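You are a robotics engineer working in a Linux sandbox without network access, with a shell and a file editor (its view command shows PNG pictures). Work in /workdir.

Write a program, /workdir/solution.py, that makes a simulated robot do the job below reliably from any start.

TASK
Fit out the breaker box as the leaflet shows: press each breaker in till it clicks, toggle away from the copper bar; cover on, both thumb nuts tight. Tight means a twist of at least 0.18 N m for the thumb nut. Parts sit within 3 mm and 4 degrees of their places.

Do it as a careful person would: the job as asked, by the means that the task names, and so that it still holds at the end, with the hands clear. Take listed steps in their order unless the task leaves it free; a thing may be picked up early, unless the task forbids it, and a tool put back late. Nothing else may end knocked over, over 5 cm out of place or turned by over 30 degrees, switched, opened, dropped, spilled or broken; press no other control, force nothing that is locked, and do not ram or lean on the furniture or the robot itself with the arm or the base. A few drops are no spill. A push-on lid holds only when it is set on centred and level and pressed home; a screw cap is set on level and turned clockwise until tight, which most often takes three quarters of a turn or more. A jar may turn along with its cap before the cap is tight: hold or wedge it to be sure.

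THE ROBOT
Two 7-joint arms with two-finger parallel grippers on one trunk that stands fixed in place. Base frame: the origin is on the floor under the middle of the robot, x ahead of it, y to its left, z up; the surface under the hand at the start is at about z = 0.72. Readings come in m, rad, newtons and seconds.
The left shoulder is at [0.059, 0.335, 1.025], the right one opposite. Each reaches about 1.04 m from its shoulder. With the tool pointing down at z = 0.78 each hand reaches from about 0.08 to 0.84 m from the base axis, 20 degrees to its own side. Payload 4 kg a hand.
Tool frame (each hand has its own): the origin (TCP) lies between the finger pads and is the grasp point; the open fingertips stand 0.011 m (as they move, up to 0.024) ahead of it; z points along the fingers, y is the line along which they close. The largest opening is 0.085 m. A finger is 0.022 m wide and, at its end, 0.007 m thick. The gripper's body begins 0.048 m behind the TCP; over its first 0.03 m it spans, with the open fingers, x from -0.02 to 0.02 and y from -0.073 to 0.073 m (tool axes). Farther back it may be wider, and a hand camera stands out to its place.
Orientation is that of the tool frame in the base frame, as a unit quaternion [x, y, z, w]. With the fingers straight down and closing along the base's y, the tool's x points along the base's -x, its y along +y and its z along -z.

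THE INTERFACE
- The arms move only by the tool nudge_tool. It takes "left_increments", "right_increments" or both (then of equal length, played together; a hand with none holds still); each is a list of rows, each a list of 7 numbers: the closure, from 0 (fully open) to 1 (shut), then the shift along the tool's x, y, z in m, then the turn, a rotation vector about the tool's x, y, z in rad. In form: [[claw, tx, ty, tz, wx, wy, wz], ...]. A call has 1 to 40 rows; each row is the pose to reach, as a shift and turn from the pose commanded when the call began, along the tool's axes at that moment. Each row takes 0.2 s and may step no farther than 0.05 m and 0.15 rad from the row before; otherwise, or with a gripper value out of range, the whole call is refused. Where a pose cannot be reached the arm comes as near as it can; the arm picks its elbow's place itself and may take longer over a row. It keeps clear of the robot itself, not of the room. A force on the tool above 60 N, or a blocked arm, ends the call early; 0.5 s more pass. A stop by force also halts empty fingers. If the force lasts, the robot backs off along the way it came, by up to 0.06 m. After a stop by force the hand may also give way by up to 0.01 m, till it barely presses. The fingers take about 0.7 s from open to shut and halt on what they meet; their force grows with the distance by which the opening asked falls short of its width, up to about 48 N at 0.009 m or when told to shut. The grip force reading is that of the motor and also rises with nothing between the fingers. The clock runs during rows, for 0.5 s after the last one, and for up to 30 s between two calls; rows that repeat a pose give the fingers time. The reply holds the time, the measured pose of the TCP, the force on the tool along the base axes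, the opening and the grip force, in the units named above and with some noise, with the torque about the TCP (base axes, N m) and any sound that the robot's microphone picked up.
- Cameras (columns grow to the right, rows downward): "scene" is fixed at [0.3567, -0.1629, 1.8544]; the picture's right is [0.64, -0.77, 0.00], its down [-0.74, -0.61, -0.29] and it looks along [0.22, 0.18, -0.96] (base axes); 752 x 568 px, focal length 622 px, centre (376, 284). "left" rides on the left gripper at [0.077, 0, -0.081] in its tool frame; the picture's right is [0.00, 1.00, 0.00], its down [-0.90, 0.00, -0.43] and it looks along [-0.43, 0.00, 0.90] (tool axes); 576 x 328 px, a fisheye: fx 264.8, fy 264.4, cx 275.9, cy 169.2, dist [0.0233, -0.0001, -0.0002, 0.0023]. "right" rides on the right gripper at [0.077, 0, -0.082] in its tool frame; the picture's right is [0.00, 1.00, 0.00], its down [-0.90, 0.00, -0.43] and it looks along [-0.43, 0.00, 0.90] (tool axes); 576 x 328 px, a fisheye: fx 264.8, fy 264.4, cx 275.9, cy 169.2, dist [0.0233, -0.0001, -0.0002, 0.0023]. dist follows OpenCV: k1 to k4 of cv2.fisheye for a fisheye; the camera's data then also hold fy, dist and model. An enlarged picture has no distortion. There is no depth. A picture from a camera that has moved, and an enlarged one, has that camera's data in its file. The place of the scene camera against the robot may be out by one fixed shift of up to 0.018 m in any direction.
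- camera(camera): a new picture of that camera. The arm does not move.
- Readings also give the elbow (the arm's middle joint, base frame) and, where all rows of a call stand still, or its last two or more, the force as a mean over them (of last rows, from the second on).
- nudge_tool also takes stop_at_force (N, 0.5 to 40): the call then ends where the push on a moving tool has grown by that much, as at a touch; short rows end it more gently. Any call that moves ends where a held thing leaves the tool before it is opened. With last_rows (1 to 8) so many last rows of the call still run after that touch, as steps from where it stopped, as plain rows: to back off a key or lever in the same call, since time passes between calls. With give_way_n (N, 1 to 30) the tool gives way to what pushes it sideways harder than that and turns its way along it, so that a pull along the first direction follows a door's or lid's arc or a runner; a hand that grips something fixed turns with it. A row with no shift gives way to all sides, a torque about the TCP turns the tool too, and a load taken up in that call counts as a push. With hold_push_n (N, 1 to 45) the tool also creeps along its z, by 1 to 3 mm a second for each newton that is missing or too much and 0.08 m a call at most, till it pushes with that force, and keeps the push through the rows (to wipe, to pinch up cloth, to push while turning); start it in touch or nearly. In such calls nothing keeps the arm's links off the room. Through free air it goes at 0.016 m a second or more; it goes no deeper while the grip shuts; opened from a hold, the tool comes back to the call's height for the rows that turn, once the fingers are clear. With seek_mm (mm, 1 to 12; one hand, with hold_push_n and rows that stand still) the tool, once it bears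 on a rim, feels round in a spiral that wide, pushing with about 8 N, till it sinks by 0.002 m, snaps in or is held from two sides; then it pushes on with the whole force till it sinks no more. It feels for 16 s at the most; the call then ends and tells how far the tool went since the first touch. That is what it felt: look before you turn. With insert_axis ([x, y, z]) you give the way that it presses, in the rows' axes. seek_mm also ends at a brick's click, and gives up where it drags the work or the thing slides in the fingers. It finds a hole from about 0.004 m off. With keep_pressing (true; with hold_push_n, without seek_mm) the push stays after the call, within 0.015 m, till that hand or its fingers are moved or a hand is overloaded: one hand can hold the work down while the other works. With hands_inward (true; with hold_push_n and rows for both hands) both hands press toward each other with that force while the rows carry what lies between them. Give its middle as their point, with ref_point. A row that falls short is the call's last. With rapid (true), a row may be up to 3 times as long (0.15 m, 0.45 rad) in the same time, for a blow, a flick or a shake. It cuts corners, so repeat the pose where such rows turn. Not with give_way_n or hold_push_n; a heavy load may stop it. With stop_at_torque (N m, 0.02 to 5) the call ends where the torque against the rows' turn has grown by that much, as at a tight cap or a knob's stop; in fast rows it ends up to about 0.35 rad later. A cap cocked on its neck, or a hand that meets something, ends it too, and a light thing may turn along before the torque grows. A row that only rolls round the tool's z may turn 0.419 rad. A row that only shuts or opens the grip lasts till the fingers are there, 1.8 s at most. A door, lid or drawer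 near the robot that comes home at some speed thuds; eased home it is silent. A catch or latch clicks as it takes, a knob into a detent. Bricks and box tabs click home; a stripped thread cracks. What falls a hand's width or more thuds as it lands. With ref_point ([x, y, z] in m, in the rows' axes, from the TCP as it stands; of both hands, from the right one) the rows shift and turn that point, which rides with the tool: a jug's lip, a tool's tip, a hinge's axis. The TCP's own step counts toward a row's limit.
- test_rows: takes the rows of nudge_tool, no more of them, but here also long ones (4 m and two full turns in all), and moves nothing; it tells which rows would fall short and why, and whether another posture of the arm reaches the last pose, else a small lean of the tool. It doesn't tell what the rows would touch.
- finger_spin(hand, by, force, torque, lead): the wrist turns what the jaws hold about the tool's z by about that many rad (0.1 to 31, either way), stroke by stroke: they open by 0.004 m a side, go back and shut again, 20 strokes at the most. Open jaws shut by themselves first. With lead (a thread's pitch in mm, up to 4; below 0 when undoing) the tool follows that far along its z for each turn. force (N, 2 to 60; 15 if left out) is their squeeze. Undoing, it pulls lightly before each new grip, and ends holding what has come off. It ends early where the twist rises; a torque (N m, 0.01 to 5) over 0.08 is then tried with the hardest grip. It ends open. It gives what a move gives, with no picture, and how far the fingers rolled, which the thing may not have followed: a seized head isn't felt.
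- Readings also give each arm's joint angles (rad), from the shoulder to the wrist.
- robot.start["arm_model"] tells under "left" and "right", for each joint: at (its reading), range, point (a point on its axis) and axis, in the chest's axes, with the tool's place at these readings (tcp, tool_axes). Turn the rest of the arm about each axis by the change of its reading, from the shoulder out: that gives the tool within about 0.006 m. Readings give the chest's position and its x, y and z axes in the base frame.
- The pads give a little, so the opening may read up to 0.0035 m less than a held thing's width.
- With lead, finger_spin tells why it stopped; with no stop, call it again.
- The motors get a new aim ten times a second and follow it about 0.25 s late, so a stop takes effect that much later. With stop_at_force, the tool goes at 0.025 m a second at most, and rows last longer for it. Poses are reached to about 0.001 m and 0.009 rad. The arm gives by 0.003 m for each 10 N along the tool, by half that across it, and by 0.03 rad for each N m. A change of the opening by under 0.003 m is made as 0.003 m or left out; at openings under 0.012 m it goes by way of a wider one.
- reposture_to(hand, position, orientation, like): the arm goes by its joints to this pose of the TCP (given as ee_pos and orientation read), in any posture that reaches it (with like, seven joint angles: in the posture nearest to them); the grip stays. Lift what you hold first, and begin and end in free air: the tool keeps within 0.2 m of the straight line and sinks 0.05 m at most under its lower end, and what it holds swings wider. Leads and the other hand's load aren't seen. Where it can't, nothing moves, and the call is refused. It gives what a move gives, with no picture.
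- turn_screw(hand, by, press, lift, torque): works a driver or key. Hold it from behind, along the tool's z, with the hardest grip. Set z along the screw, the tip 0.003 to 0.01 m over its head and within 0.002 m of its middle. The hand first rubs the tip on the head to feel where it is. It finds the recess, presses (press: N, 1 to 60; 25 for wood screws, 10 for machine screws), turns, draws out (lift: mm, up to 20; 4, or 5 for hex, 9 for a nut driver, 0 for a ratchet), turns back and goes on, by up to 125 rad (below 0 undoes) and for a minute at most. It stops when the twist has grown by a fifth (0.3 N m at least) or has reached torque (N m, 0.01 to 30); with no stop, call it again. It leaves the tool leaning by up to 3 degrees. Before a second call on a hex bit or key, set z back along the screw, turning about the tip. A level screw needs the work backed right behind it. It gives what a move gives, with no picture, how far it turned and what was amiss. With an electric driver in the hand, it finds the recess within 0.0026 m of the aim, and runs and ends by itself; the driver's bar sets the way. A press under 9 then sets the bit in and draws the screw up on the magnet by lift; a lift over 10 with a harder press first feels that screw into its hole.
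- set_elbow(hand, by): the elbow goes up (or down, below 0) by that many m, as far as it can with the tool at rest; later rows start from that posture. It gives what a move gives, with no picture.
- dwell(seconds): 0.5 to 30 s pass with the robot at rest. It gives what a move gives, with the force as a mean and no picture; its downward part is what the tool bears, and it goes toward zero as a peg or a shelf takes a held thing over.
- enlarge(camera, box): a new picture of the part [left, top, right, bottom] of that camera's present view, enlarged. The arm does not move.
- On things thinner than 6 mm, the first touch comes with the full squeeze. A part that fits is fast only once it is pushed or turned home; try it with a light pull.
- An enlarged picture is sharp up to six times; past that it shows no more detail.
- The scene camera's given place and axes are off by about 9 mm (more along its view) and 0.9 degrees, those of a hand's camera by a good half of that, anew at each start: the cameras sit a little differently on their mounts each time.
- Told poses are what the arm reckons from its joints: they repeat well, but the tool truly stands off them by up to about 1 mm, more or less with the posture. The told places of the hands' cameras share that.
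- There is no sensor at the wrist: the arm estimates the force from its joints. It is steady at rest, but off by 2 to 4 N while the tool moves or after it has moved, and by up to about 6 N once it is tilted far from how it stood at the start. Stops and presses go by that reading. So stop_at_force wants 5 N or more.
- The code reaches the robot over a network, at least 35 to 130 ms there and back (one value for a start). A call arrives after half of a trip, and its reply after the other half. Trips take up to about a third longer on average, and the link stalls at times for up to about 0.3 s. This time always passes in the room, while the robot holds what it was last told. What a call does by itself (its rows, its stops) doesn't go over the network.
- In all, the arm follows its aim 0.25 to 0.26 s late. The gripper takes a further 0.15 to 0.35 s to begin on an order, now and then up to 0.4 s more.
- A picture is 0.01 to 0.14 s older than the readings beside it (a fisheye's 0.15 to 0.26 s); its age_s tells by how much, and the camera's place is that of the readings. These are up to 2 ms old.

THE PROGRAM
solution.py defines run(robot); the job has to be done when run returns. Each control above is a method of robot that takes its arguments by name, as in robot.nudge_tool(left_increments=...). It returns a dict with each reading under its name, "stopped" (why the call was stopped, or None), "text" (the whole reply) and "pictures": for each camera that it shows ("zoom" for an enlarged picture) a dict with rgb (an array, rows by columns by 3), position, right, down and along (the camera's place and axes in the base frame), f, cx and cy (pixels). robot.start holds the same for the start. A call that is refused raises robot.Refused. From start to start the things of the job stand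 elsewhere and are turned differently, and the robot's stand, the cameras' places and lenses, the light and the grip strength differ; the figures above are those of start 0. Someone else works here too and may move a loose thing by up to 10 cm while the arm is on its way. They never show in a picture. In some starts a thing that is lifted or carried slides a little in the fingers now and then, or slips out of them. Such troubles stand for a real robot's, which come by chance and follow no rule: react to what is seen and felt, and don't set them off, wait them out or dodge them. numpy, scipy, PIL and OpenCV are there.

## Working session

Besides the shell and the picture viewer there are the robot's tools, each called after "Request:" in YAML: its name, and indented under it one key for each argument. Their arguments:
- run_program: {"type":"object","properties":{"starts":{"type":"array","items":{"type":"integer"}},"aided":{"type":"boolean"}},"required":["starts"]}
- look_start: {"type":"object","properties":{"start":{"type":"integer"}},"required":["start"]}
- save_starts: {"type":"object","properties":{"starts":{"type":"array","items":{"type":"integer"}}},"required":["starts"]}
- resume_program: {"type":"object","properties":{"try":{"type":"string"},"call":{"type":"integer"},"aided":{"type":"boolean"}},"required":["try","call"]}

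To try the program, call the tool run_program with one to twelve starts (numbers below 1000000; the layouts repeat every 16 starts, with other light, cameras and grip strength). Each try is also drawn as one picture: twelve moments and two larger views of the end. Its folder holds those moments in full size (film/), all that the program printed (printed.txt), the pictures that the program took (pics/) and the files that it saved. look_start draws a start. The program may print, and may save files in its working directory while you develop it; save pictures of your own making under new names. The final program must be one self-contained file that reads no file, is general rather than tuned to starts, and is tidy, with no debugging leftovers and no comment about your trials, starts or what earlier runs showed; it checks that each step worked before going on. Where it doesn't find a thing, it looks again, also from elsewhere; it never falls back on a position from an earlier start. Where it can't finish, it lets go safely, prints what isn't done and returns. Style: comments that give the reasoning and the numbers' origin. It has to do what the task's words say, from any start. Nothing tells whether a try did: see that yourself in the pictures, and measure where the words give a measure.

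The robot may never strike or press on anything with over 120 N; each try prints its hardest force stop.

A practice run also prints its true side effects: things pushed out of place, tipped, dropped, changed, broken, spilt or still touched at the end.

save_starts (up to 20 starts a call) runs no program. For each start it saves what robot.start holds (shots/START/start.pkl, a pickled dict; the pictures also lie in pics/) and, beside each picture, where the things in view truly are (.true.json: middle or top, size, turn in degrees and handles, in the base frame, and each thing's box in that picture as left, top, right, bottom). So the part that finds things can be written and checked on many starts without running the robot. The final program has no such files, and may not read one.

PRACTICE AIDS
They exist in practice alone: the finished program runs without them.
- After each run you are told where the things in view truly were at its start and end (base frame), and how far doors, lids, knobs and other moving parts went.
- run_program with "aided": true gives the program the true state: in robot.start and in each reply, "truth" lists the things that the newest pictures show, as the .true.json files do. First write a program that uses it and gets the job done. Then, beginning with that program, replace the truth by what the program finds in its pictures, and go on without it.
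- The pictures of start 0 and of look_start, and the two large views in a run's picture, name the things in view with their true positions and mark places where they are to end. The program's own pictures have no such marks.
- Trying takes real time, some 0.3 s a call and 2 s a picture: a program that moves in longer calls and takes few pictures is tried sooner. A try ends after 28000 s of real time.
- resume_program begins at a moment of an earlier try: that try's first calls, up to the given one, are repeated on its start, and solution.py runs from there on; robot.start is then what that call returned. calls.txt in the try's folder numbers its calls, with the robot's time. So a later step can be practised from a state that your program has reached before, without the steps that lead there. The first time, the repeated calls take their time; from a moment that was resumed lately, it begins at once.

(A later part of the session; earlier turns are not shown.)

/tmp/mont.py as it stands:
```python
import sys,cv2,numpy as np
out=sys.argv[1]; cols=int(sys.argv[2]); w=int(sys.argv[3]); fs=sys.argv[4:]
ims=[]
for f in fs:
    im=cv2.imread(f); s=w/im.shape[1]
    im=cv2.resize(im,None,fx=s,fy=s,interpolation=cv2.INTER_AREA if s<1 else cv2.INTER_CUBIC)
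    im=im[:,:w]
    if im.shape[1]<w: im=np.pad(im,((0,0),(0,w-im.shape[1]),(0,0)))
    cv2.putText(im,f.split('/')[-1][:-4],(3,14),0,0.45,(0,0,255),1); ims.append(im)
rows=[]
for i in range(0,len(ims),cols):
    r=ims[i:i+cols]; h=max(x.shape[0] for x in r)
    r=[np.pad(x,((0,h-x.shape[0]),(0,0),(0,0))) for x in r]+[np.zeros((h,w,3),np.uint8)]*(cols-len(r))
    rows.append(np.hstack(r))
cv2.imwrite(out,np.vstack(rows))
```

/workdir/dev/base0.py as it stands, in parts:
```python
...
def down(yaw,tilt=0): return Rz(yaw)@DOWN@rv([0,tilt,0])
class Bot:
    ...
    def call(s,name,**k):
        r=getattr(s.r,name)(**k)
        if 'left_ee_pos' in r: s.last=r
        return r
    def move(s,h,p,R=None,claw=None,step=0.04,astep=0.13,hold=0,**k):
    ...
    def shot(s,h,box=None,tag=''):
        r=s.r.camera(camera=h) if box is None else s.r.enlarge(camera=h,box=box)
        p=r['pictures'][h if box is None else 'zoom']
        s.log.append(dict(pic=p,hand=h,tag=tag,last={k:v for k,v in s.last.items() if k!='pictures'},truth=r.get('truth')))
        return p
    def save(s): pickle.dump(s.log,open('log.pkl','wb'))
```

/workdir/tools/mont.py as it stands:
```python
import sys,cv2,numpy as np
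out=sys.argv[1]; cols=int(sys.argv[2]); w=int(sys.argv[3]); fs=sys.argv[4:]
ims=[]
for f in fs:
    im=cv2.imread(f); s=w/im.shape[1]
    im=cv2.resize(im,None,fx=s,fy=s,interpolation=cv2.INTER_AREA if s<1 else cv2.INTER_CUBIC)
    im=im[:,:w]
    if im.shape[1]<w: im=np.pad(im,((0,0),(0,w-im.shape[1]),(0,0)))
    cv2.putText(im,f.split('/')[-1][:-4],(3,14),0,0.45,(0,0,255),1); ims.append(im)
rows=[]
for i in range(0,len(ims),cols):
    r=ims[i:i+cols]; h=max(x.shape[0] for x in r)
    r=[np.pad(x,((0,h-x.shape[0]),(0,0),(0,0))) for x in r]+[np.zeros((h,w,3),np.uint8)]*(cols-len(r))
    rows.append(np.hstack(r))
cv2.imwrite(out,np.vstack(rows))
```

Request:
run_program:
  starts: [15]
  aided: true

```text
start 15: the program ran to its end; ended at 83 s after 59 calls; force stops 0; side effects: none; picture: runs/004_start15/film.png
truly, at the start (base frame, m): breaker cover middle [0.595, -0.36, 0.753], turned -90.0 degrees; double breaker middle [0.703, 0.393, 0.757], turned -177.0 degrees; ground-fault breaker middle [0.494, 0.213, 0.744], turned 105.0 degrees; single breaker middle [0.624, 0.28, 0.744], turned 78.0 degrees; single breaker middle [0.568, 0.395, 0.744], turned -51.0 degrees; ground-fault breaker middle [0.768, 0.228, 0.744], turned 3.0 degrees; single breaker middle [0.762, 0.396, 0.769], turned -169.0 degrees; single breaker middle [0.756, -0.123, 0.744], turned 14.0 degrees; thumb nut middle [0.765, -0.431, 0.74], turned -167.0 degrees; thumb nut middle [0.78, -0.383, 0.74], turned -111.0 degrees; breaker box middle [0.595, -0.02, 0.771], turned -90.0 degrees; breaker box kit board middle [0.64, -0.06, 0.73], turned -90.0 degrees
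truly, at the end (base frame, m): breaker cover middle [0.595, -0.36, 0.753], turned -90.0 degrees; double breaker middle [0.703, 0.393, 0.757], turned -177.0 degrees; ground-fault breaker middle [0.494, 0.213, 0.744], turned 105.0 degrees; single breaker middle [0.624, 0.28, 0.744], turned 78.0 degrees; single breaker middle [0.568, 0.395, 0.744], turned -51.0 degrees; ground-fault breaker middle [0.768, 0.228, 0.744], turned 3.0 degrees; single breaker middle [0.762, 0.396, 0.769], turned -169.0 degrees; single breaker middle [0.756, -0.123, 0.744], turned 14.0 degrees; thumb nut middle [0.765, -0.431, 0.74], turned -167.0 degrees; thumb nut middle [0.78, -0.383, 0.74], turned -111.0 degrees; breaker box leaflet middle [0.903, -0.06, 0.853], turned -90.0 degrees; breaker box kit board middle [0.64, -0.06, 0.73], turned -90.0 degrees; work light cord middle [1.119, -0.486, 0.792]; breaker box middle [0.595, -0.02, 0.771], turned -90.0 degrees
1  0.0012] [-0.002  0.002  0.   ] [0.506, 0.771, -0.272, 1.009, 0.192, 1.381, 2.403] 34.6
box 0.8 0 [ 0.559 -0.057  0.96 ] None [ 0.0004 -0.0001 -0.0009] [ 0.003 -0.003 -0.001] [0.62, 0.869, -0.105, 0.799, 0.079, 1.482, 1.648] 36.9
box 1.57 0 [ 0.595 -0.072  0.96 ] None [-0.0007  0.0001  0.0002] [-0.007 -0.001  0.006] [0.651, 0.993, 0.031, 0.529, -0.023, 1.614, 0.93] 39.0
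box 2.4 0 [ 0.633 -0.055  0.96 ] None [ 0.0003  0.0003 -0.0008] [-0.001  0.003 -0.006] [0.599, 1.166, 0.113, 0.148, -0.106, 1.829, 0.168] 41.4
box 3.14 0 [ 0.647 -0.02   0.96 ] None [0.0004 0.0001 0.0006] [0.    0.004 0.002] [0.557, 1.098, 0.157, 0.3, -0.143, 1.751, -0.51] 43.5
box 3.9 0 [0.633 0.016 0.96 ] None [-0.0002 -0.0007  0.0005] [ 0.001 -0.002 -0.   ] [0.595, 0.937, 0.318, 0.661, -0.255, 1.566, -1.161] 45.6
box 4.7 0 [0.596 0.032 0.96 ] None [-0.     -0.0002 -0.0006] [ 0.003 -0.     0.001] [0.698, 0.82, 0.471, 0.939, -0.34, 1.447, -1.88] 48.0
slot 4.7 0 [0.595 0.078 0.868] None [0.0002 0.0004 0.0006] [-0.003  0.    -0.002] [0.654, 0.843, 0.445, 1.203, -0.358, 1.171, -1.759] 49.5
slot 3.14 0 [0.613 0.06  0.868] None [-0.0002  0.0003 -0.0008] [ 0.  0. -0.] [0.483, 0.874, 0.072, 1.082, -0.059, 1.187, -0.414] 52.8
slot 1.57 0 [0.595 0.042 0.868] None [ 0.0006 -0.0004  0.    ] [-0.006 -0.003 -0.002] [0.356, 0.88, -0.298, 1.112, 0.248, 1.178, 0.929] 56.4
slot 0 0 [0.577 0.06  0.868] None [-0.0013  0.0002  0.0003] [ 0.002 -0.006 -0.002] [0.168, 0.906, -0.665, 1.208, 0.545, 1.21, 2.309] 59.9
cover 0.3 0 [ 0.545 -0.375  0.94 ] None [ 0.0001 -0.0023  0.0002] [ 0.004  0.003 -0.001] [-0.761, 0.949, -1.398, 1.496, 0.932, 1.473, 2.793] 64.8
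cover 1.57 0 [ 0.595 -0.412  0.94 ] None [-0.0327  0.0229  0.0001] [-0.001 -0.001 -0.812] [-0.658, 1.407, -2.035, 1.431, 1.459, 2.049, 3.061] 66.7
cover 3.14 0 [ 0.647 -0.36   0.94 ] None [-0.0852 -0.0283  0.0004] [-0.    -0.005 -2.384] [-0.658, 1.405, -2.033, 1.435, 1.457, 2.049, 3.056] 67.6
cover 4.7 0 [ 0.596 -0.308  0.94 ] None [-0.0005  0.0003  0.0003] [ 0.001 -0.001  0.004] [-0.531, 1.018, -1.379, 1.311, 0.988, 1.546, 0.843] 72.2
nut 3.14 0 [ 0.8   -0.4    0.885] None [-0.0277  0.0124  0.0059] [ 0.002 -0.006  0.206] [-0.098, 1.33, -1.007, 0.065, 0.997, 1.772, 0.246] 75.6
nut 1.57 0 [ 0.77  -0.43   0.885] None [-0.0012 -0.0007 -0.0002] [-0.003  0.003 -0.002] [-0.143, 1.351, -1.141, 0.019, 1.133, 1.78, -1.449] 79.7
nut 0.3 0 [ 0.741 -0.409  0.885] None [0.0007 0.0003 0.0009] [ 0.001 -0.006  0.001] [-0.307, 1.229, -1.054, 0.52, 0.96, 1.635, -2.983] 82.7
```

```bash
cd /workdir && R=$(ls -d runs/*|tail -1); cat $R/printed.txt; cat > tools/dump.py <<'E'
import sys,pickle,cv2,os,shutil
L=pickle.load(open(sys.argv[1]+'/log.pkl','rb'))
shutil.rmtree('/tmp/d',ignore_errors=True); os.makedirs('/tmp/d')
for i,l in enumerate(L): cv2.imwrite(f"/tmp/d/{i:02d}_{l['tag']}.png",l['pic']['rgb'][:,:,::-1])
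E
python3 tools/dump.py $R; python3 tools/mont.py /tmp/m.png 3 576 /tmp/d/*gf.png;  python3 tools/mont.py /tmp/m2.png 3 576 /tmp/d/*box.png
```

```text
gf 0 0.44 [0.528 0.213 0.864] None [-0.0001 -0.0002 -0.0002] [ 0.004 -0.001  0.001] [-0.058, 0.981, -0.571, 1.117, 0.305, 1.571, 2.684] 5.2
gf 0 -0.3 [0.442 0.213 0.857] None [-0.0002  0.0004  0.0001] [-0.008  0.005  0.003] [0.037, 0.393, -0.428, 2.222, 0.812, 0.382, 1.993] 7.3
gf 1.1 -0.3 [0.471 0.167 0.857] None [ 0.0003 -0.0007 -0.0006] [ 0.002  0.    -0.002] [0.461, 0.581, -0.18, 1.801, 0.52, 0.885, 1.072] 10.1
gf 2.2 -0.3 [0.524 0.171 0.857] None [ 0.0004  0.0009 -0.    ] [ 0.001  0.003 -0.001] [0.424, 0.799, 0.012, 1.325, 0.147, 1.286, 0.468] 12.8
gf 3.3 -0.3 [0.545 0.221 0.857] None [-0.0006 -0.      0.0008] [-0.    -0.004  0.006] [0.272, 0.827, 0.213, 1.272, -0.236, 1.353, -0.182] 15.5
gf 4.4 -0.3 [0.51  0.262 0.857] None [ 0.0009 -0.0001 -0.0003] [-0.001  0.002  0.001] [0.206, 0.648, 0.386, 1.695, -0.585, 1.058, -0.787] 18.2
gf 5.2 -0.3 [0.47  0.259 0.857] None [-0.0008  0.0003  0.0004] [-0.001  0.003 -0.003] [0.368, 0.473, 0.539, 2.079, -0.846, 0.721, -1.274] 20.6
box 0 0.44 [ 0.629 -0.02   0.964] None [-0.0332  0.0565 -0.005 ] [-0.061  0.096  0.274] [0.391, 1.185, -0.258, 0.185, 0.038, 2.056, 2.347] 32.5
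box 0 0 [ 0.543 -0.02   0.96 ] None [-0.0002 -0.0001  0.0012] [-0.002  0.002  0.   ] [0.506, 0.771, -0.272, 1.009, 0.192, 1.381, 2.403] 34.6
box 0.8 0 [ 0.559 -0.057  0.96 ] None [ 0.0004 -0.0001 -0.0009] [ 0.003 -0.003 -0.001] [0.62, 0.869, -0.105, 0.799, 0.079, 1.482, 1.648] 36.9
box 1.57 0 [ 0.595 -0.072  0.96 ] None [-0.0007  0.0001  0.0002] [-0.007 -0.001  0.006] [0.651, 0.993, 0.031, 0.529, -0.023, 1.614, 0.93] 39.0
box 2.4 0 [ 0.633 -0.055  0.96 ] None [ 0.0003  0.0003 -0.0008] [-0.001  0.003 -0.006] [0.599, 1.166, 0.113, 0.148, -0.106, 1.829, 0.168] 41.4
box 3.14 0 [ 0.647 -0.02   0.96 ] None [0.0004 0.0001 0.0006] [0.    0.004 0.002] [0.557, 1.098, 0.157, 0.3, -0.143, 1.751, -0.51] 43.5
box 3.9 0 [0.633 0.016 0.96 ] None [-0.0002 -0.0007  0.0005] [ 0.001 -0.002 -0.   ] [0.595, 0.937, 0.318, 0.661, -0.255, 1.566, -1.161] 45.6
box 4.7 0 [0.596 0.032 0.96 ] None [-0.     -0.0002 -0.0006] [ 0.003 -0.     0.001] [0.698, 0.82, 0.471, 0.939, -0.34, 1.447, -1.88] 48.0
slot 4.7 0 [0.595 0.078 0.868] None [0.0002 0.0004 0.0006] [-0.003  0.    -0.002] [0.654, 0.843, 0.445, 1.203, -0.358, 1.171, -1.759] 49.5
slot 3.14 0 [0.613 0.06  0.868] None [-0.0002  0.0003 -0.0008] [ 0.  0. -0.] [0.483, 0.874, 0.072, 1.082, -0.059, 1.187, -0.414] 52.8
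slot 1.57 0 [0.595 0.042 0.868] None [ 0.0006 -0.0004  0.    ] [-0.006 -0.003 -0.002] [0.356, 0.88, -0.298, 1.112, 0.248, 1.178, 0.929] 56.4
slot 0 0 [0.577 0.06  0.868] None [-0.0013  0.0002  0.0003] [ 0.002 -0.006 -0.002] [0.168, 0.906, -0.665, 1.208, 0.545, 1.21, 2.309] 59.9
cover 0.3 0 [ 0.545 -0.375  0.94 ] None [ 0.0001 -0.0023  0.0002] [ 0.004  0.003 -0.001] [-0.761, 0.949, -1.398, 1.496, 0.932, 1.473, 2.793] 64.8
cover 1.57 0 [ 0.595 -0.412  0.94 ] None [-0.0327  0.0229  0.0001] [-0.001 -0.001 -0.812] [-0.658, 1.407, -2.035, 1.431, 1.459, 2.049, 3.061] 66.7
cover 3.14 0 [ 0.647 -0.36   0.94 ] None [-0.0852 -0.0283  0.0004] [-0.    -0.005 -2.384] [-0.658, 1.405, -2.033, 1.435, 1.457, 2.049, 3.056] 67.6
cover 4.7 0 [ 0.596 -0.308  0.94 ] None [-0.0005  0.0003  0.0003] [ 0.001 -0.001  0.004] [-0.531, 1.018, -1.379, 1.311, 0.988, 1.546, 0.843] 72.2
nut 3.14 0 [ 0.8   -0.4    0.885] None [-0.0277  0.0124  0.0059] [ 0.002 -0.006  0.206] [-0.098, 1.33, -1.007, 0.065, 0.997, 1.772, 0.246] 75.6
nut 1.57 0 [ 0.77  -0.43   0.885] None [-0.0012 -0.0007 -0.0002] [-0.003  0.003 -0.002] [-0.143, 1.351, -1.141, 0.019, 1.133, 1.78, -1.449] 79.7
nut 0.3 0 [ 0.741 -0.409  0.885] None [0.0007 0.0003 0.0009] [ 0.001 -0.006  0.001] [-0.307, 1.229, -1.054, 0.52, 0.96, 1.635, -2.983] 82.7
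```

View /tmp/m.png

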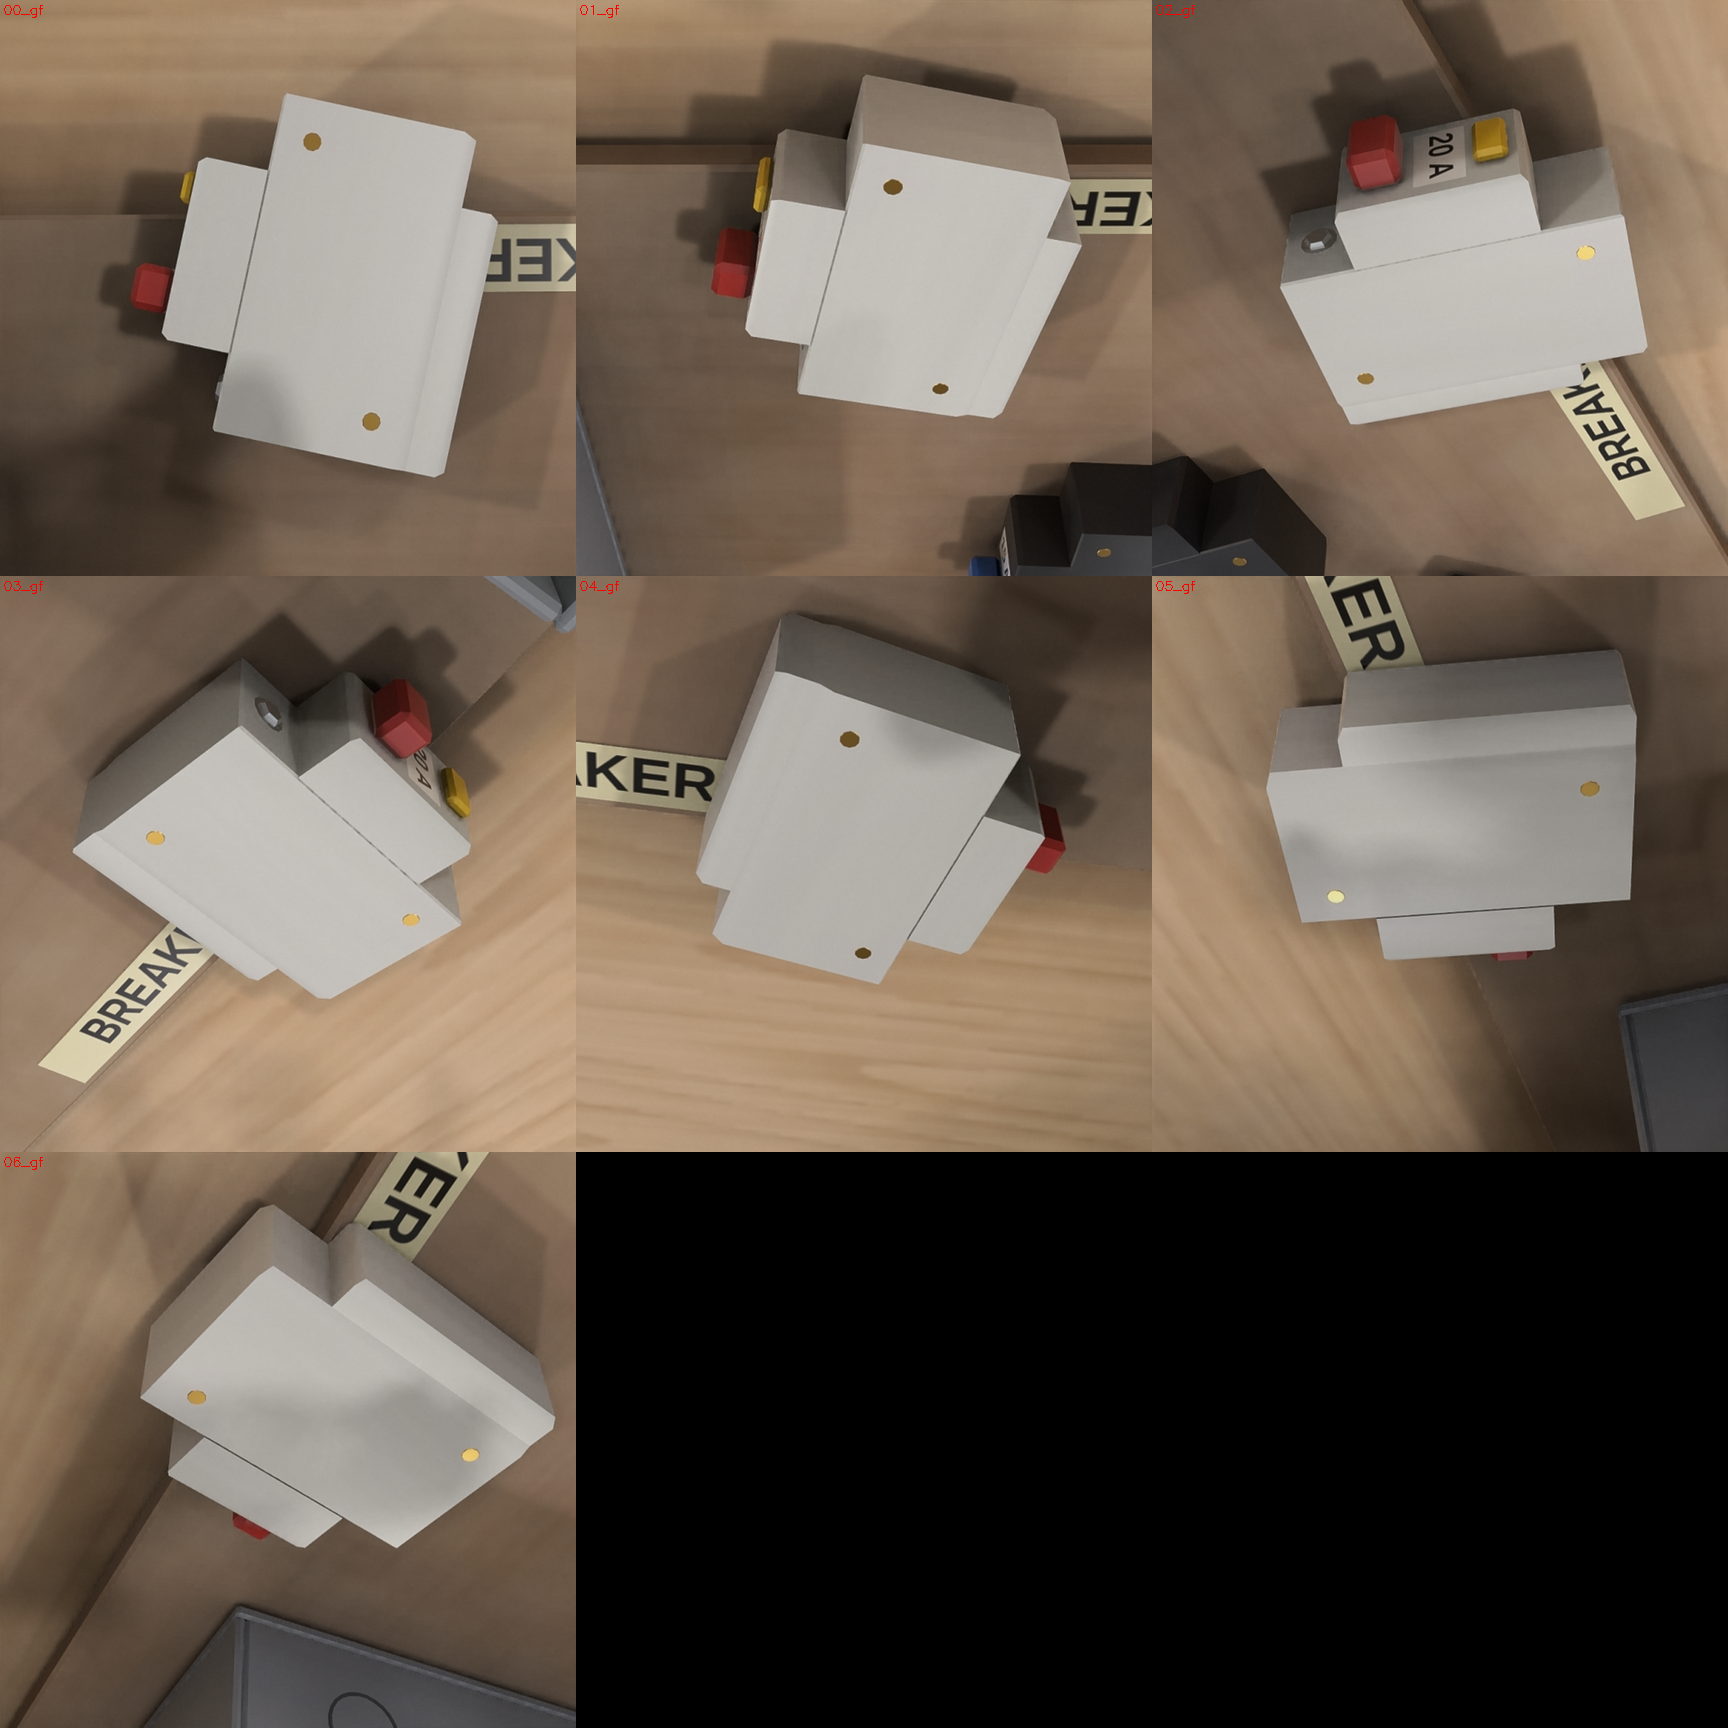

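```bash
cd /workdir && ls /tmp/d; python3 tools/mont.py /tmp/m2.png 3 576 /tmp/d/08_box.png /tmp/d/10_box.png /tmp/d/12_box.png /tmp/d/15_slot.png /tmp/d/16_slot.png /tmp/d/18_slot.png;  python3 tools/mont.py /tmp/m3.png 3 576 /tmp/d/19_cover.png /tmp/d/20_cover.png /tmp/d/22_cover.png /tmp/d/23_nut.png /tmp/d/25_nut.png /tmp/d/26*.png
```

```text
00_gf.png
01_gf.png
02_gf.png
03_gf.png
04_gf.png
05_gf.png
06_gf.png
07_box.png
08_box.png
09_box.png
10_box.png
11_box.png
12_box.png
13_box.png
14_box.png
15_slot.png
16_slot.png
17_slot.png
18_slot.png
19_cover.png
20_cover.png
21_cover.png
22_cover.png
23_nut.png
24_nut.png
25_nut.png
26_.png
```

View /tmp/m2.png

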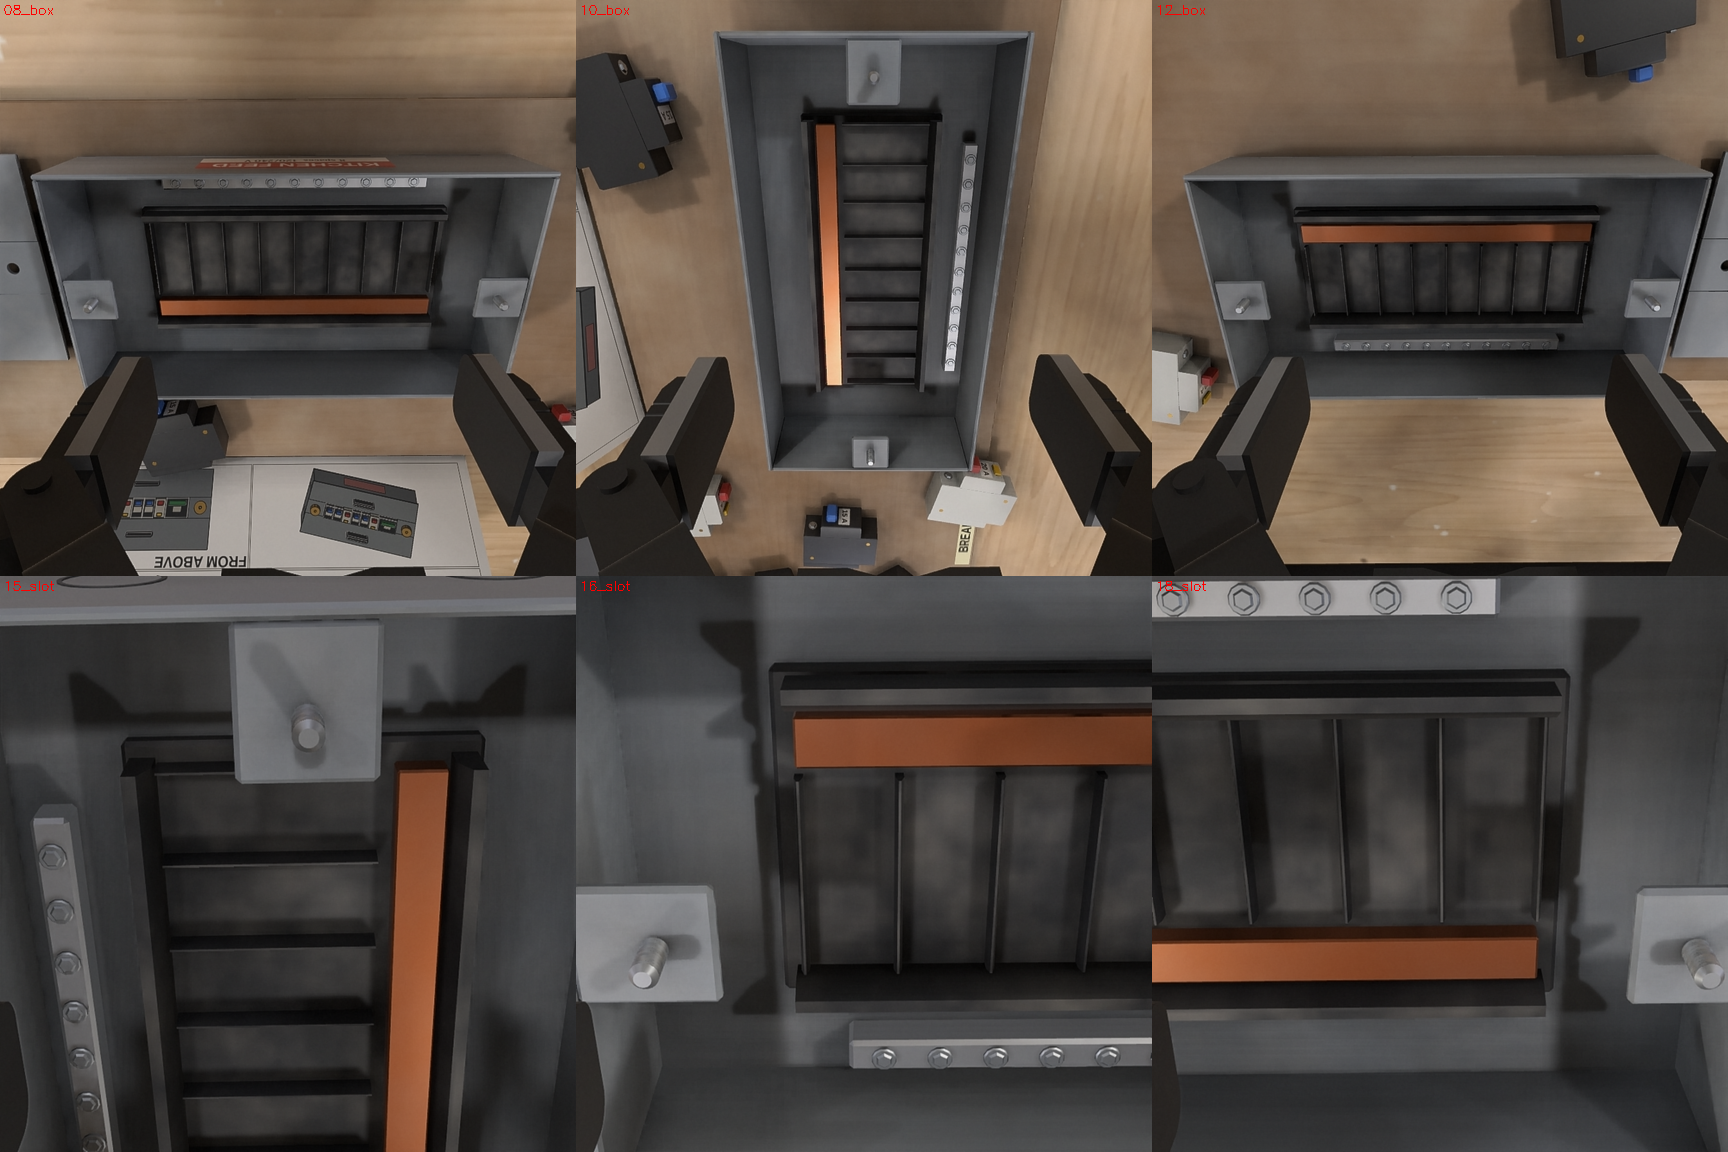

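View /tmp/m3.png

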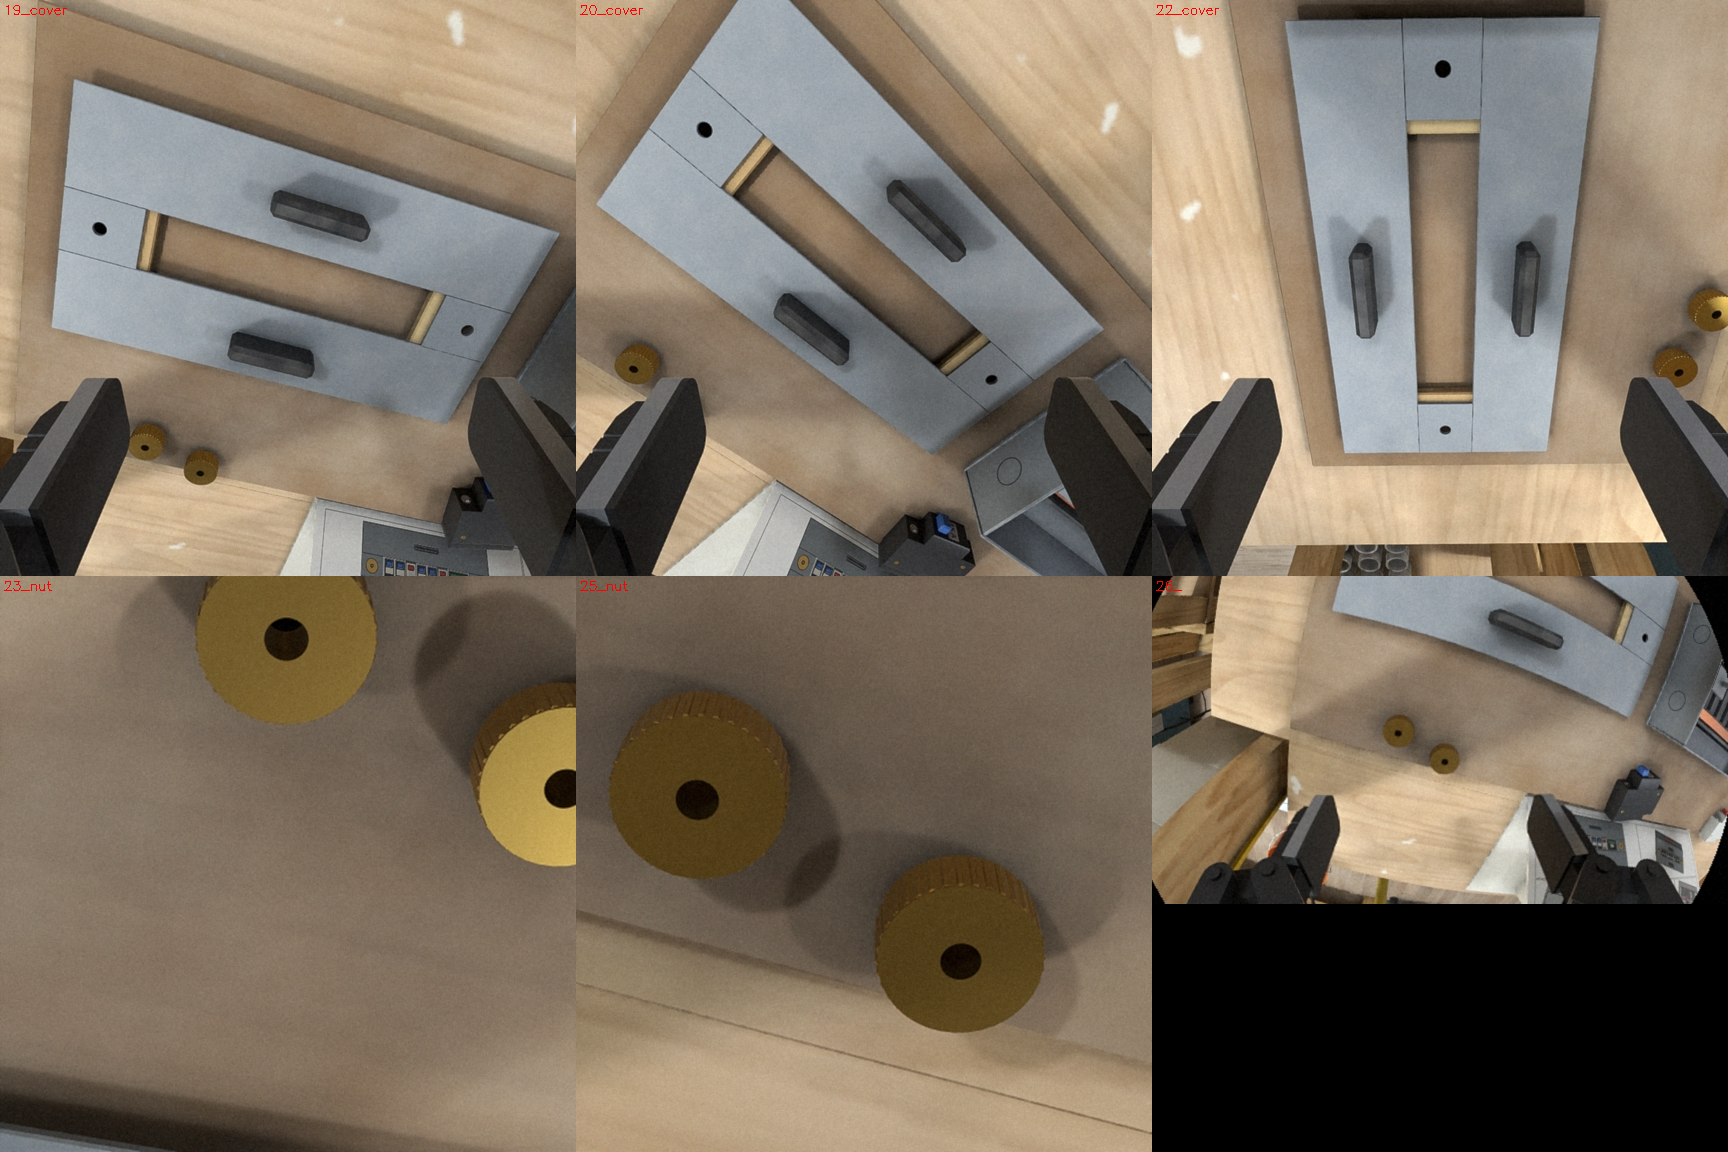

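```bash
cd /workdir && cat > dev/meas.py <<'E'
import pickle,numpy as np,cv2
from scipy.spatial.transform import Rotation as Rot
from scipy.optimize import least_squares
np.set_printoptions(precision=4,suppress=True,linewidth=160)
L=pickle.load(open('runs/004_start15/log.pkl','rb'))
def cam(p,d):
    R=np.array([p['right'],p['down'],p['along']]).T
    R=Rot.from_matrix(R).as_matrix()
    return p['position']+R@d[:3], R@Rot.from_rotvec(d[3:6]).as_matrix()
def proj(p,d,X):
    c,R=cam(p,d); q=(np.atleast_2d(X)-c)@R
    return q[:,:2]/q[:,2:]*p['f']+[p['cx'],p['cy']]
def back(p,d,uv,z):
    c,R=cam(p,d); r=R@np.array([(uv[0]-p['cx'])/p['f'],(uv[1]-p['cy'])/p['f'],1]); return c+r*(z-c[2])/r[2]
obs={
 'r1':{0:(312,142),1:(893-576,187),2:(1585-1152,253),3:(411,920-576),4:(863-576,953-576),5:(1336-1152,897-576),6:(196,1397-1152)},
 'r2':{0:(371,422),1:(940-576,388),2:(1365-1152,379),3:(155,838-576),4:(849-576,739-576),5:(1590-1152,789-576),6:(470,1455-1152)},
 'c1':{8:(34,176),10:(1033-576,32),12:(1674-1152,397)},
 'c2':{8:(559,173),10:(972-576,470)},
 'c3':{10:(716-576,32),12:(1711-1152,173)},
 'c4':{10:(770-576,470),12:(1186-1152,178)},
 'sL':{8:(505,305),10:(870-576,461),12:(1240-1152,308),15:(309,738-576),16:(644-576,977-576),18:(1711-1152,978-576)},
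 'sR':{8:(87,308),10:(874-576,76),12:(1658-1152,306)},
 'cu1':{8:(428,298),10:(841-576,385),12:(1304-1152,242),15:(398,769-576),16:(796-576,767-576),18:(1536-1152,938-576)},
 'cu2':{8:(428,312),10:(827-576,385),12:(1302-1152,226),15:(449,769-576),16:(795-576,716-576),18:(1535-1152,978-576)},
 'cu3':{8:(160,302),10:(835-576,125),12:(1590-1152,240)},
 'cu4':{8:(161,315),10:(815-576,125),12:(1592-1152,224)},
 'tab1':{15:(236,782-576),16:(722-576,1000-576),18:(1636-1152,887-576)},
 'tab2':{15:(381,780-576),16:(712-576,885-576),18:(1628-1152,1002-576)},
 'div1a':{15:(377,861-576),16:(899-576,778-576),18:(1442-1152,921-576)},
 'div2a':{15:(375,944-576),16:(1001-576,777-576),18:(1347-1152,921-576)},
 'div3a':{15:(373,1022-576),16:(1102-576,776-576),18:(1251-1152,921-576)},
 'railN':{15:(121,776-576),16:(796-576,1011-576),18:(1561-1152,696-576)},
 'railF':{15:(488,770-576),16:(781-576,689-576),18:(1545-1152,1014-576)},
}
names=list(obs)
def res(x):
    d=x[:6]; out=[]
    for i,n in enumerate(names):
        for k,uv in obs[n].items(): out+=list(proj(L[k]['pic'],d,x[6+3*i:9+3*i])[0]-uv)
    return np.r_[out,d[:3]/0.005,d[3:]/0.009]
x0=np.r_[np.zeros(6),np.concatenate([back(L[list(obs[n])[0]]['pic'],np.zeros(6),list(obs[n].values())[0],0.77) for n in names])]
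s=least_squares(res,x0,loss='soft_l1',f_scale=2)
D=s.x[:6]
if __name__=='__main__':
    print(D,np.sqrt(np.mean(s.fun**2)))
    for i,n in enumerate(names): print(n,s.x[6+3*i:9+3*i],s.x[6+3*i:9+3*i]-[0.595,-0.02,0.732])
    p=L[0]['pic']; z=s.x[8]
    P={k:back(p,D,v,z) for k,v in dict(a=(287,93),b=(213,430),n0=(268,170),n1=(229,352),n2=(201,157),n3=(161,338),f0=(476,135),f1=(462,207),f2=(498,217),f3=(443,477),tp=(408,470),r1=(312,142),r2=(371,422)).items()}
    ey=(P['a']-P['b']); ey/=np.linalg.norm(ey); ez=np.array([ey[1],-ey[0],0]); 
    if ez@(P['n2']-P['n0'])<0: ez=-ez
    o=(P['a']+P['b'])/2
    for k,v in P.items(): print(k,round((v-o)@ey*1e3,1),round((v-o)@ez*1e3,1))
    for k,v,dz in [('t0',(137,262),.005),('t1',(130,305),.005),('t2',(172,268),.005),('y0',(185,172),.007),('y1',(180,200),.007),('f2',(498,217),.002),('f3',(443,477),.002)]:
        v=back(p,D,v,z-dz); print(k,round((v-o)@ey*1e3,1),round((v-o)@ez*1e3,1))
    print(o,ey,ez)
    print([t for t in L[0]['truth']][:3])
E
python3 dev/meas.py
```

```text
[-0.0047  0.0028 -0.0065 -0.0001 -0.0003  0.0084] 1.737733487818292
r1 [0.4667 0.2137 0.7548] [-0.1283  0.2337  0.0228]
r2 [0.5261 0.2257 0.7547] [-0.0689  0.2457  0.0227]
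c1 [ 0.5167 -0.1682  0.7942] [-0.0783 -0.1482  0.0622]
c2 [0.517  0.1276 0.7944] [-0.078   0.1476  0.0624]
c3 [ 0.6736 -0.1689  0.7922] [ 0.0786 -0.1489  0.0602]
c4 [0.6738 0.1262 0.7957] [0.0788 0.1462 0.0637]
sL [0.5956 0.108  0.8059] [0.0006 0.128  0.0739]
sR [ 0.5952 -0.149   0.8045] [ 0.0002 -0.129   0.0725]
cu1 [0.6185 0.0811 0.7486] [0.0235 0.1011 0.0166]
cu2 [0.6309 0.0811 0.7487] [0.0359 0.1011 0.0167]
cu3 [ 0.6189 -0.121   0.7499] [ 0.0239 -0.101   0.0179]
cu4 [ 0.6308 -0.1212  0.7497] [ 0.0358 -0.1012  0.0177]
tab1 [0.5817 0.0954 0.7934] [-0.0133  0.1154  0.0614]
tab2 [0.6093 0.0955 0.7937] [0.0143 0.1155 0.0617]
div1a [0.6144 0.0561 0.7468] [0.0194 0.0761 0.0148]
div2a [0.6143 0.031  0.7463] [0.0193 0.051  0.0143]
div3a [0.6142 0.0058 0.7462] [0.0192 0.0258 0.0142]
railN [0.5522 0.0835 0.7552] [-0.0428  0.1035  0.0232]
railF [0.6389 0.0832 0.7549] [0.0439 0.1032 0.0229]
a 36.6 0.0
b -36.6 0.0
n0 19.8 0.4
n1 -19.7 0.2
n2 19.4 14.9
n3 -19.9 15.0
f0 36.5 -41.1
f1 21.0 -41.4
f2 20.5 -49.4
f3 -35.9 -49.8
tp -36.0 -42.3
r1 27.6 -7.4
r2 -27.7 -32.4
t0 -5.3 24.1
t1 -14.7 23.6
t2 -4.9 16.4
y0 16.2 18.3
y1 10.0 18.1
f2 20.8 -49.7
f3 -36.2 -50.2
[0.4919 0.2005 0.7548] [-0.975   0.2223  0.    ] [-0.2223 -0.975  -0.    ]
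[{'name': 'breaker cover', 'centre': [0.595, -0.36, 0.753], 'size': [0.306, 0.166, 0.027], 'yaw': -90.0, 'tilt': 0, 'foot_top_z': [0.74, 0.767]}, {'name': 'double breaker', 'centre': [0.703, 0.393, 0.757], 'size': [0.05, 0.074, 0.075], 'yaw': -177.0, 'tilt': 90, 'foot_top_z': [0.732, 0.782]}, {'name': 'ground-fault breaker', 'centre': [0.494, 0.213, 0.744], 'size': [0.025, 0.074, 0.075], 'yaw': 105.0, 'tilt': 90, 'foot_top_z': [0.732, 0.757]}]
```

```bash
cd /workdir && cat dev/base0.py > solution.py; cat >> solution.py <<'E'
def spix(p,X):
    q=(np.array(X)-p['position'])@np.array([p['right'],p['down'],p['along']]).T
    return q[:2]/q[2]*p['f']+[p['cx'],p['cy']]
def run(robot):
    b=Bot(robot); sc=robot.start['pictures']['scene']
    b.move('right',[0.40,-0.45,1.1],down(0.3))
    r=robot.test_rows(left_increments=[[0,0,0,0,0,0,-2.0],[0,0,0,0,0,0,-4.0],[0,-0.6,0,0,0,0,-4.0]])
    print({k:v for k,v in r.items() if k!='pictures'})
    # tool z along -y, x up  /  x along +x
    Ra=np.array([[0,0,1.],[-1,0,0],[0,-1,0]]).T
    Rb=np.array([[1,0,0.],[0,0,1],[0,-1,0]]).T
    for R,claws in ((Ra,(0,0.4,0.9)),(Rb,(0.4,))):
        print(np.linalg.det(R))
        P=np.array([0.45,-0.15,1.08])
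        try:
            r=b.call('reposture_to',hand='left',position=list(P),orientation=list(Rot.from_matrix(R).as_quat()))
        except robot.Refused as e:
            print('refused',e); continue
        print(r['text'][:600])
        for c in claws:
            r=b.move('left',P,R,claw=c,hold=4); print(c,r['left_grip_width'],r['left_gripper_force'])
            u=spix(sc,P-R[:,2]*0.11)
            b.shot('scene',[int(u[0]-150),int(u[1]-113),int(u[0]+150),int(u[1]+113)],'g')
    b.save()
E
```

```text
(no output)
```

Request:
run_program:
  starts: [12]
  aided: true

```text
start 12: the program ran to its end; ended at 24 s after 12 calls; force stops 0; side effects: none; picture: runs/005_start12/film.png
truly, at the start (base frame, m): breaker cover middle [0.595, -0.41, 0.753], turned -90.0 degrees; double breaker middle [0.709, 0.387, 0.753], turned 90.0 degrees; ground-fault breaker middle [0.634, 0.158, 0.744], turned 6.0 degrees; single breaker middle [0.787, 0.201, 0.744], turned -11.0 degrees; single breaker middle [0.722, 0.292, 0.744], turned -16.0 degrees; ground-fault breaker middle [0.737, -0.032, 0.744], turned -97.0 degrees; single breaker middle [0.642, 0.27, 0.744], turned -114.0 degrees; single breaker middle [0.713, 0.185, 0.744], turned -96.0 degrees; thumb nut middle [0.743, -0.146, 0.74], turned 172.0 degrees; thumb nut middle [0.762, -0.372, 0.74], turned -133.0 degrees; breaker box middle [0.595, -0.07, 0.771], turned -90.0 degrees; breaker box kit board middle [0.64, -0.11, 0.73], turned -90.0 degrees; breaker box leaflet middle [0.903, -0.11, 0.853], turned -90.0 degrees
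truly, at the end (base frame, m): breaker cover middle [0.595, -0.41, 0.753], turned -90.0 degrees; double breaker middle [0.709, 0.387, 0.753], turned 90.0 degrees; ground-fault breaker middle [0.634, 0.158, 0.744], turned 6.0 degrees; single breaker middle [0.787, 0.201, 0.744], turned -11.0 degrees; single breaker middle [0.722, 0.292, 0.744], turned -16.0 degrees; ground-fault breaker middle [0.737, -0.032, 0.744], turned -97.0 degrees; single breaker middle [0.642, 0.27, 0.744], turned -114.0 degrees; single breaker middle [0.713, 0.185, 0.744], turned -96.0 degrees; thumb nut middle [0.743, -0.146, 0.74], turned 172.0 degrees; thumb nut middle [0.762, -0.372, 0.74], turned -133.0 degrees; breaker box middle [0.595, -0.07, 0.771], turned -90.0 degrees; breaker box kit board middle [0.64, -0.11, 0.73], turned -90.0 degrees
], 'yaw': 6.0, 'tilt': 90, 'foot_top_z': [0.732, 0.757]}, {'name': 'single breaker', 'centre': [0.787, 0.201, 0.744], 'size': [0.025, 0.074, 0.075], 'yaw': -11.0, 'tilt': 90, 'foot_top_z': [0.732, 0.757]}, {'name': 'single breaker', 'centre': [0.722, 0.292, 0.744], 'size': [0.025, 0.074, 0.075], 'yaw': -16.0, 'tilt': 90, 'foot_top_z': [0.732, 0.757]}, {'name': 'ground-fault breaker', 'centre': [0.737, -0.032, 0.744], 'size': [0.025, 0.074, 0.075], 'yaw': -97.0, 'tilt': 90, 'foot_top_z': [0.732, 0.757]}, {'name': 'single breaker', 'centre': [0.642, 0.27, 0.744], 'size': [0.025, 0.074, 0.075], 'yaw': -114.0, 'tilt': 90, 'foot_top_z': [0.732, 0.757]}, {'name': 'single breaker', 'centre': [0.713, 0.185, 0.744], 'size': [0.025, 0.074, 0.075], 'yaw': -96.0, 'tilt': 90, 'foot_top_z': [0.732, 0.757]}, {'name': 'thumb nut', 'centre': [0.743, -0.146, 0.74], 'size': [0.026, 0.026, 0.017], 'yaw': 172.0, 'tilt': 0, 'foot_top_z': [0.732, 0.749]}, {'name': 'thumb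 nut', 'centre': [0.762, -0.372, 0.74], 'size': [0.026, 0.026, 0.017], 'yaw': -133.0, 'tilt': 0, 'foot_top_z': [0.732, 0.749]}, {'name': 'breaker box', 'centre': [0.595, -0.07, 0.771], 'size': [0.3, 0.16, 0.078], 'yaw': -90.0, 'tilt': 0, 'foot_top_z': [0.732, 0.809]}]}
1.0
time_s: 10.4
left_ee_pos: [0.4498, -0.1502, 1.0801]
left_orientation: [0.501, -0.499, 0.5, 0.5]
left_wrist_force: [-1.5, 4.0, -2.7]
left_torque: [-0.3, -0.18, -0.06]
left_grip_width: 0.0852
left_gripper_force: 0.1
left_joint angles: [0.133, 0.735, -0.408, 1.913, -1.845, 1.131, 2.73]
left_elbow: [0.3392, 0.299, 1.3391]
right_ee_pos: [0.4009, -0.449, 1.0995]
right_orientation: [-0.149, 0.989, 0.001, -0.001]
right_wrist_force: [-0.6, 0.4, 0.1]
right_torque: [-0.09, -0.11, -0.05]
right_grip_width: 0.0852
right_gripper_force: 0.1
right_joint angles: [-1.297, 0.639, -1.731, 1.534, 0.634, 1.696, 3.05
0 0.0852 0.0
0.4 0.0512 0.1
0.9 0.0096 0.0
1.0
time_s: 21.5
left_ee_pos: [0.45, -0.1501, 1.0796]
left_orientation: [0.707, 0.0, 0.001, 0.707]
left_wrist_force: [-1.3, 2.9, -3.7]
left_torque: [-0.52, -0.18, -0.07]
left_grip_width: 0.0096
left_gripper_force: 0.2
left_joint angles: [-0.145, 0.904, -0.878, 1.906, -1.751, 0.791, 1.264]
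left_elbow: [0.383, 0.3849, 1.2891]
right_ee_pos: [0.401, -0.449, 1.0995]
right_orientation: [-0.149, 0.989, 0.001, -0.001]
right_wrist_force: [-0.7, 0.3, 0.0]
right_torque: [-0.06, -0.14, -0.04]
right_grip_width: 0.0852
right_gripper_force: 0.1
right_joint angles: [-1.297, 0.639, -1.731, 1.534, 0.634, 1.696, 3.0
0.4 0.0516 0.0
```

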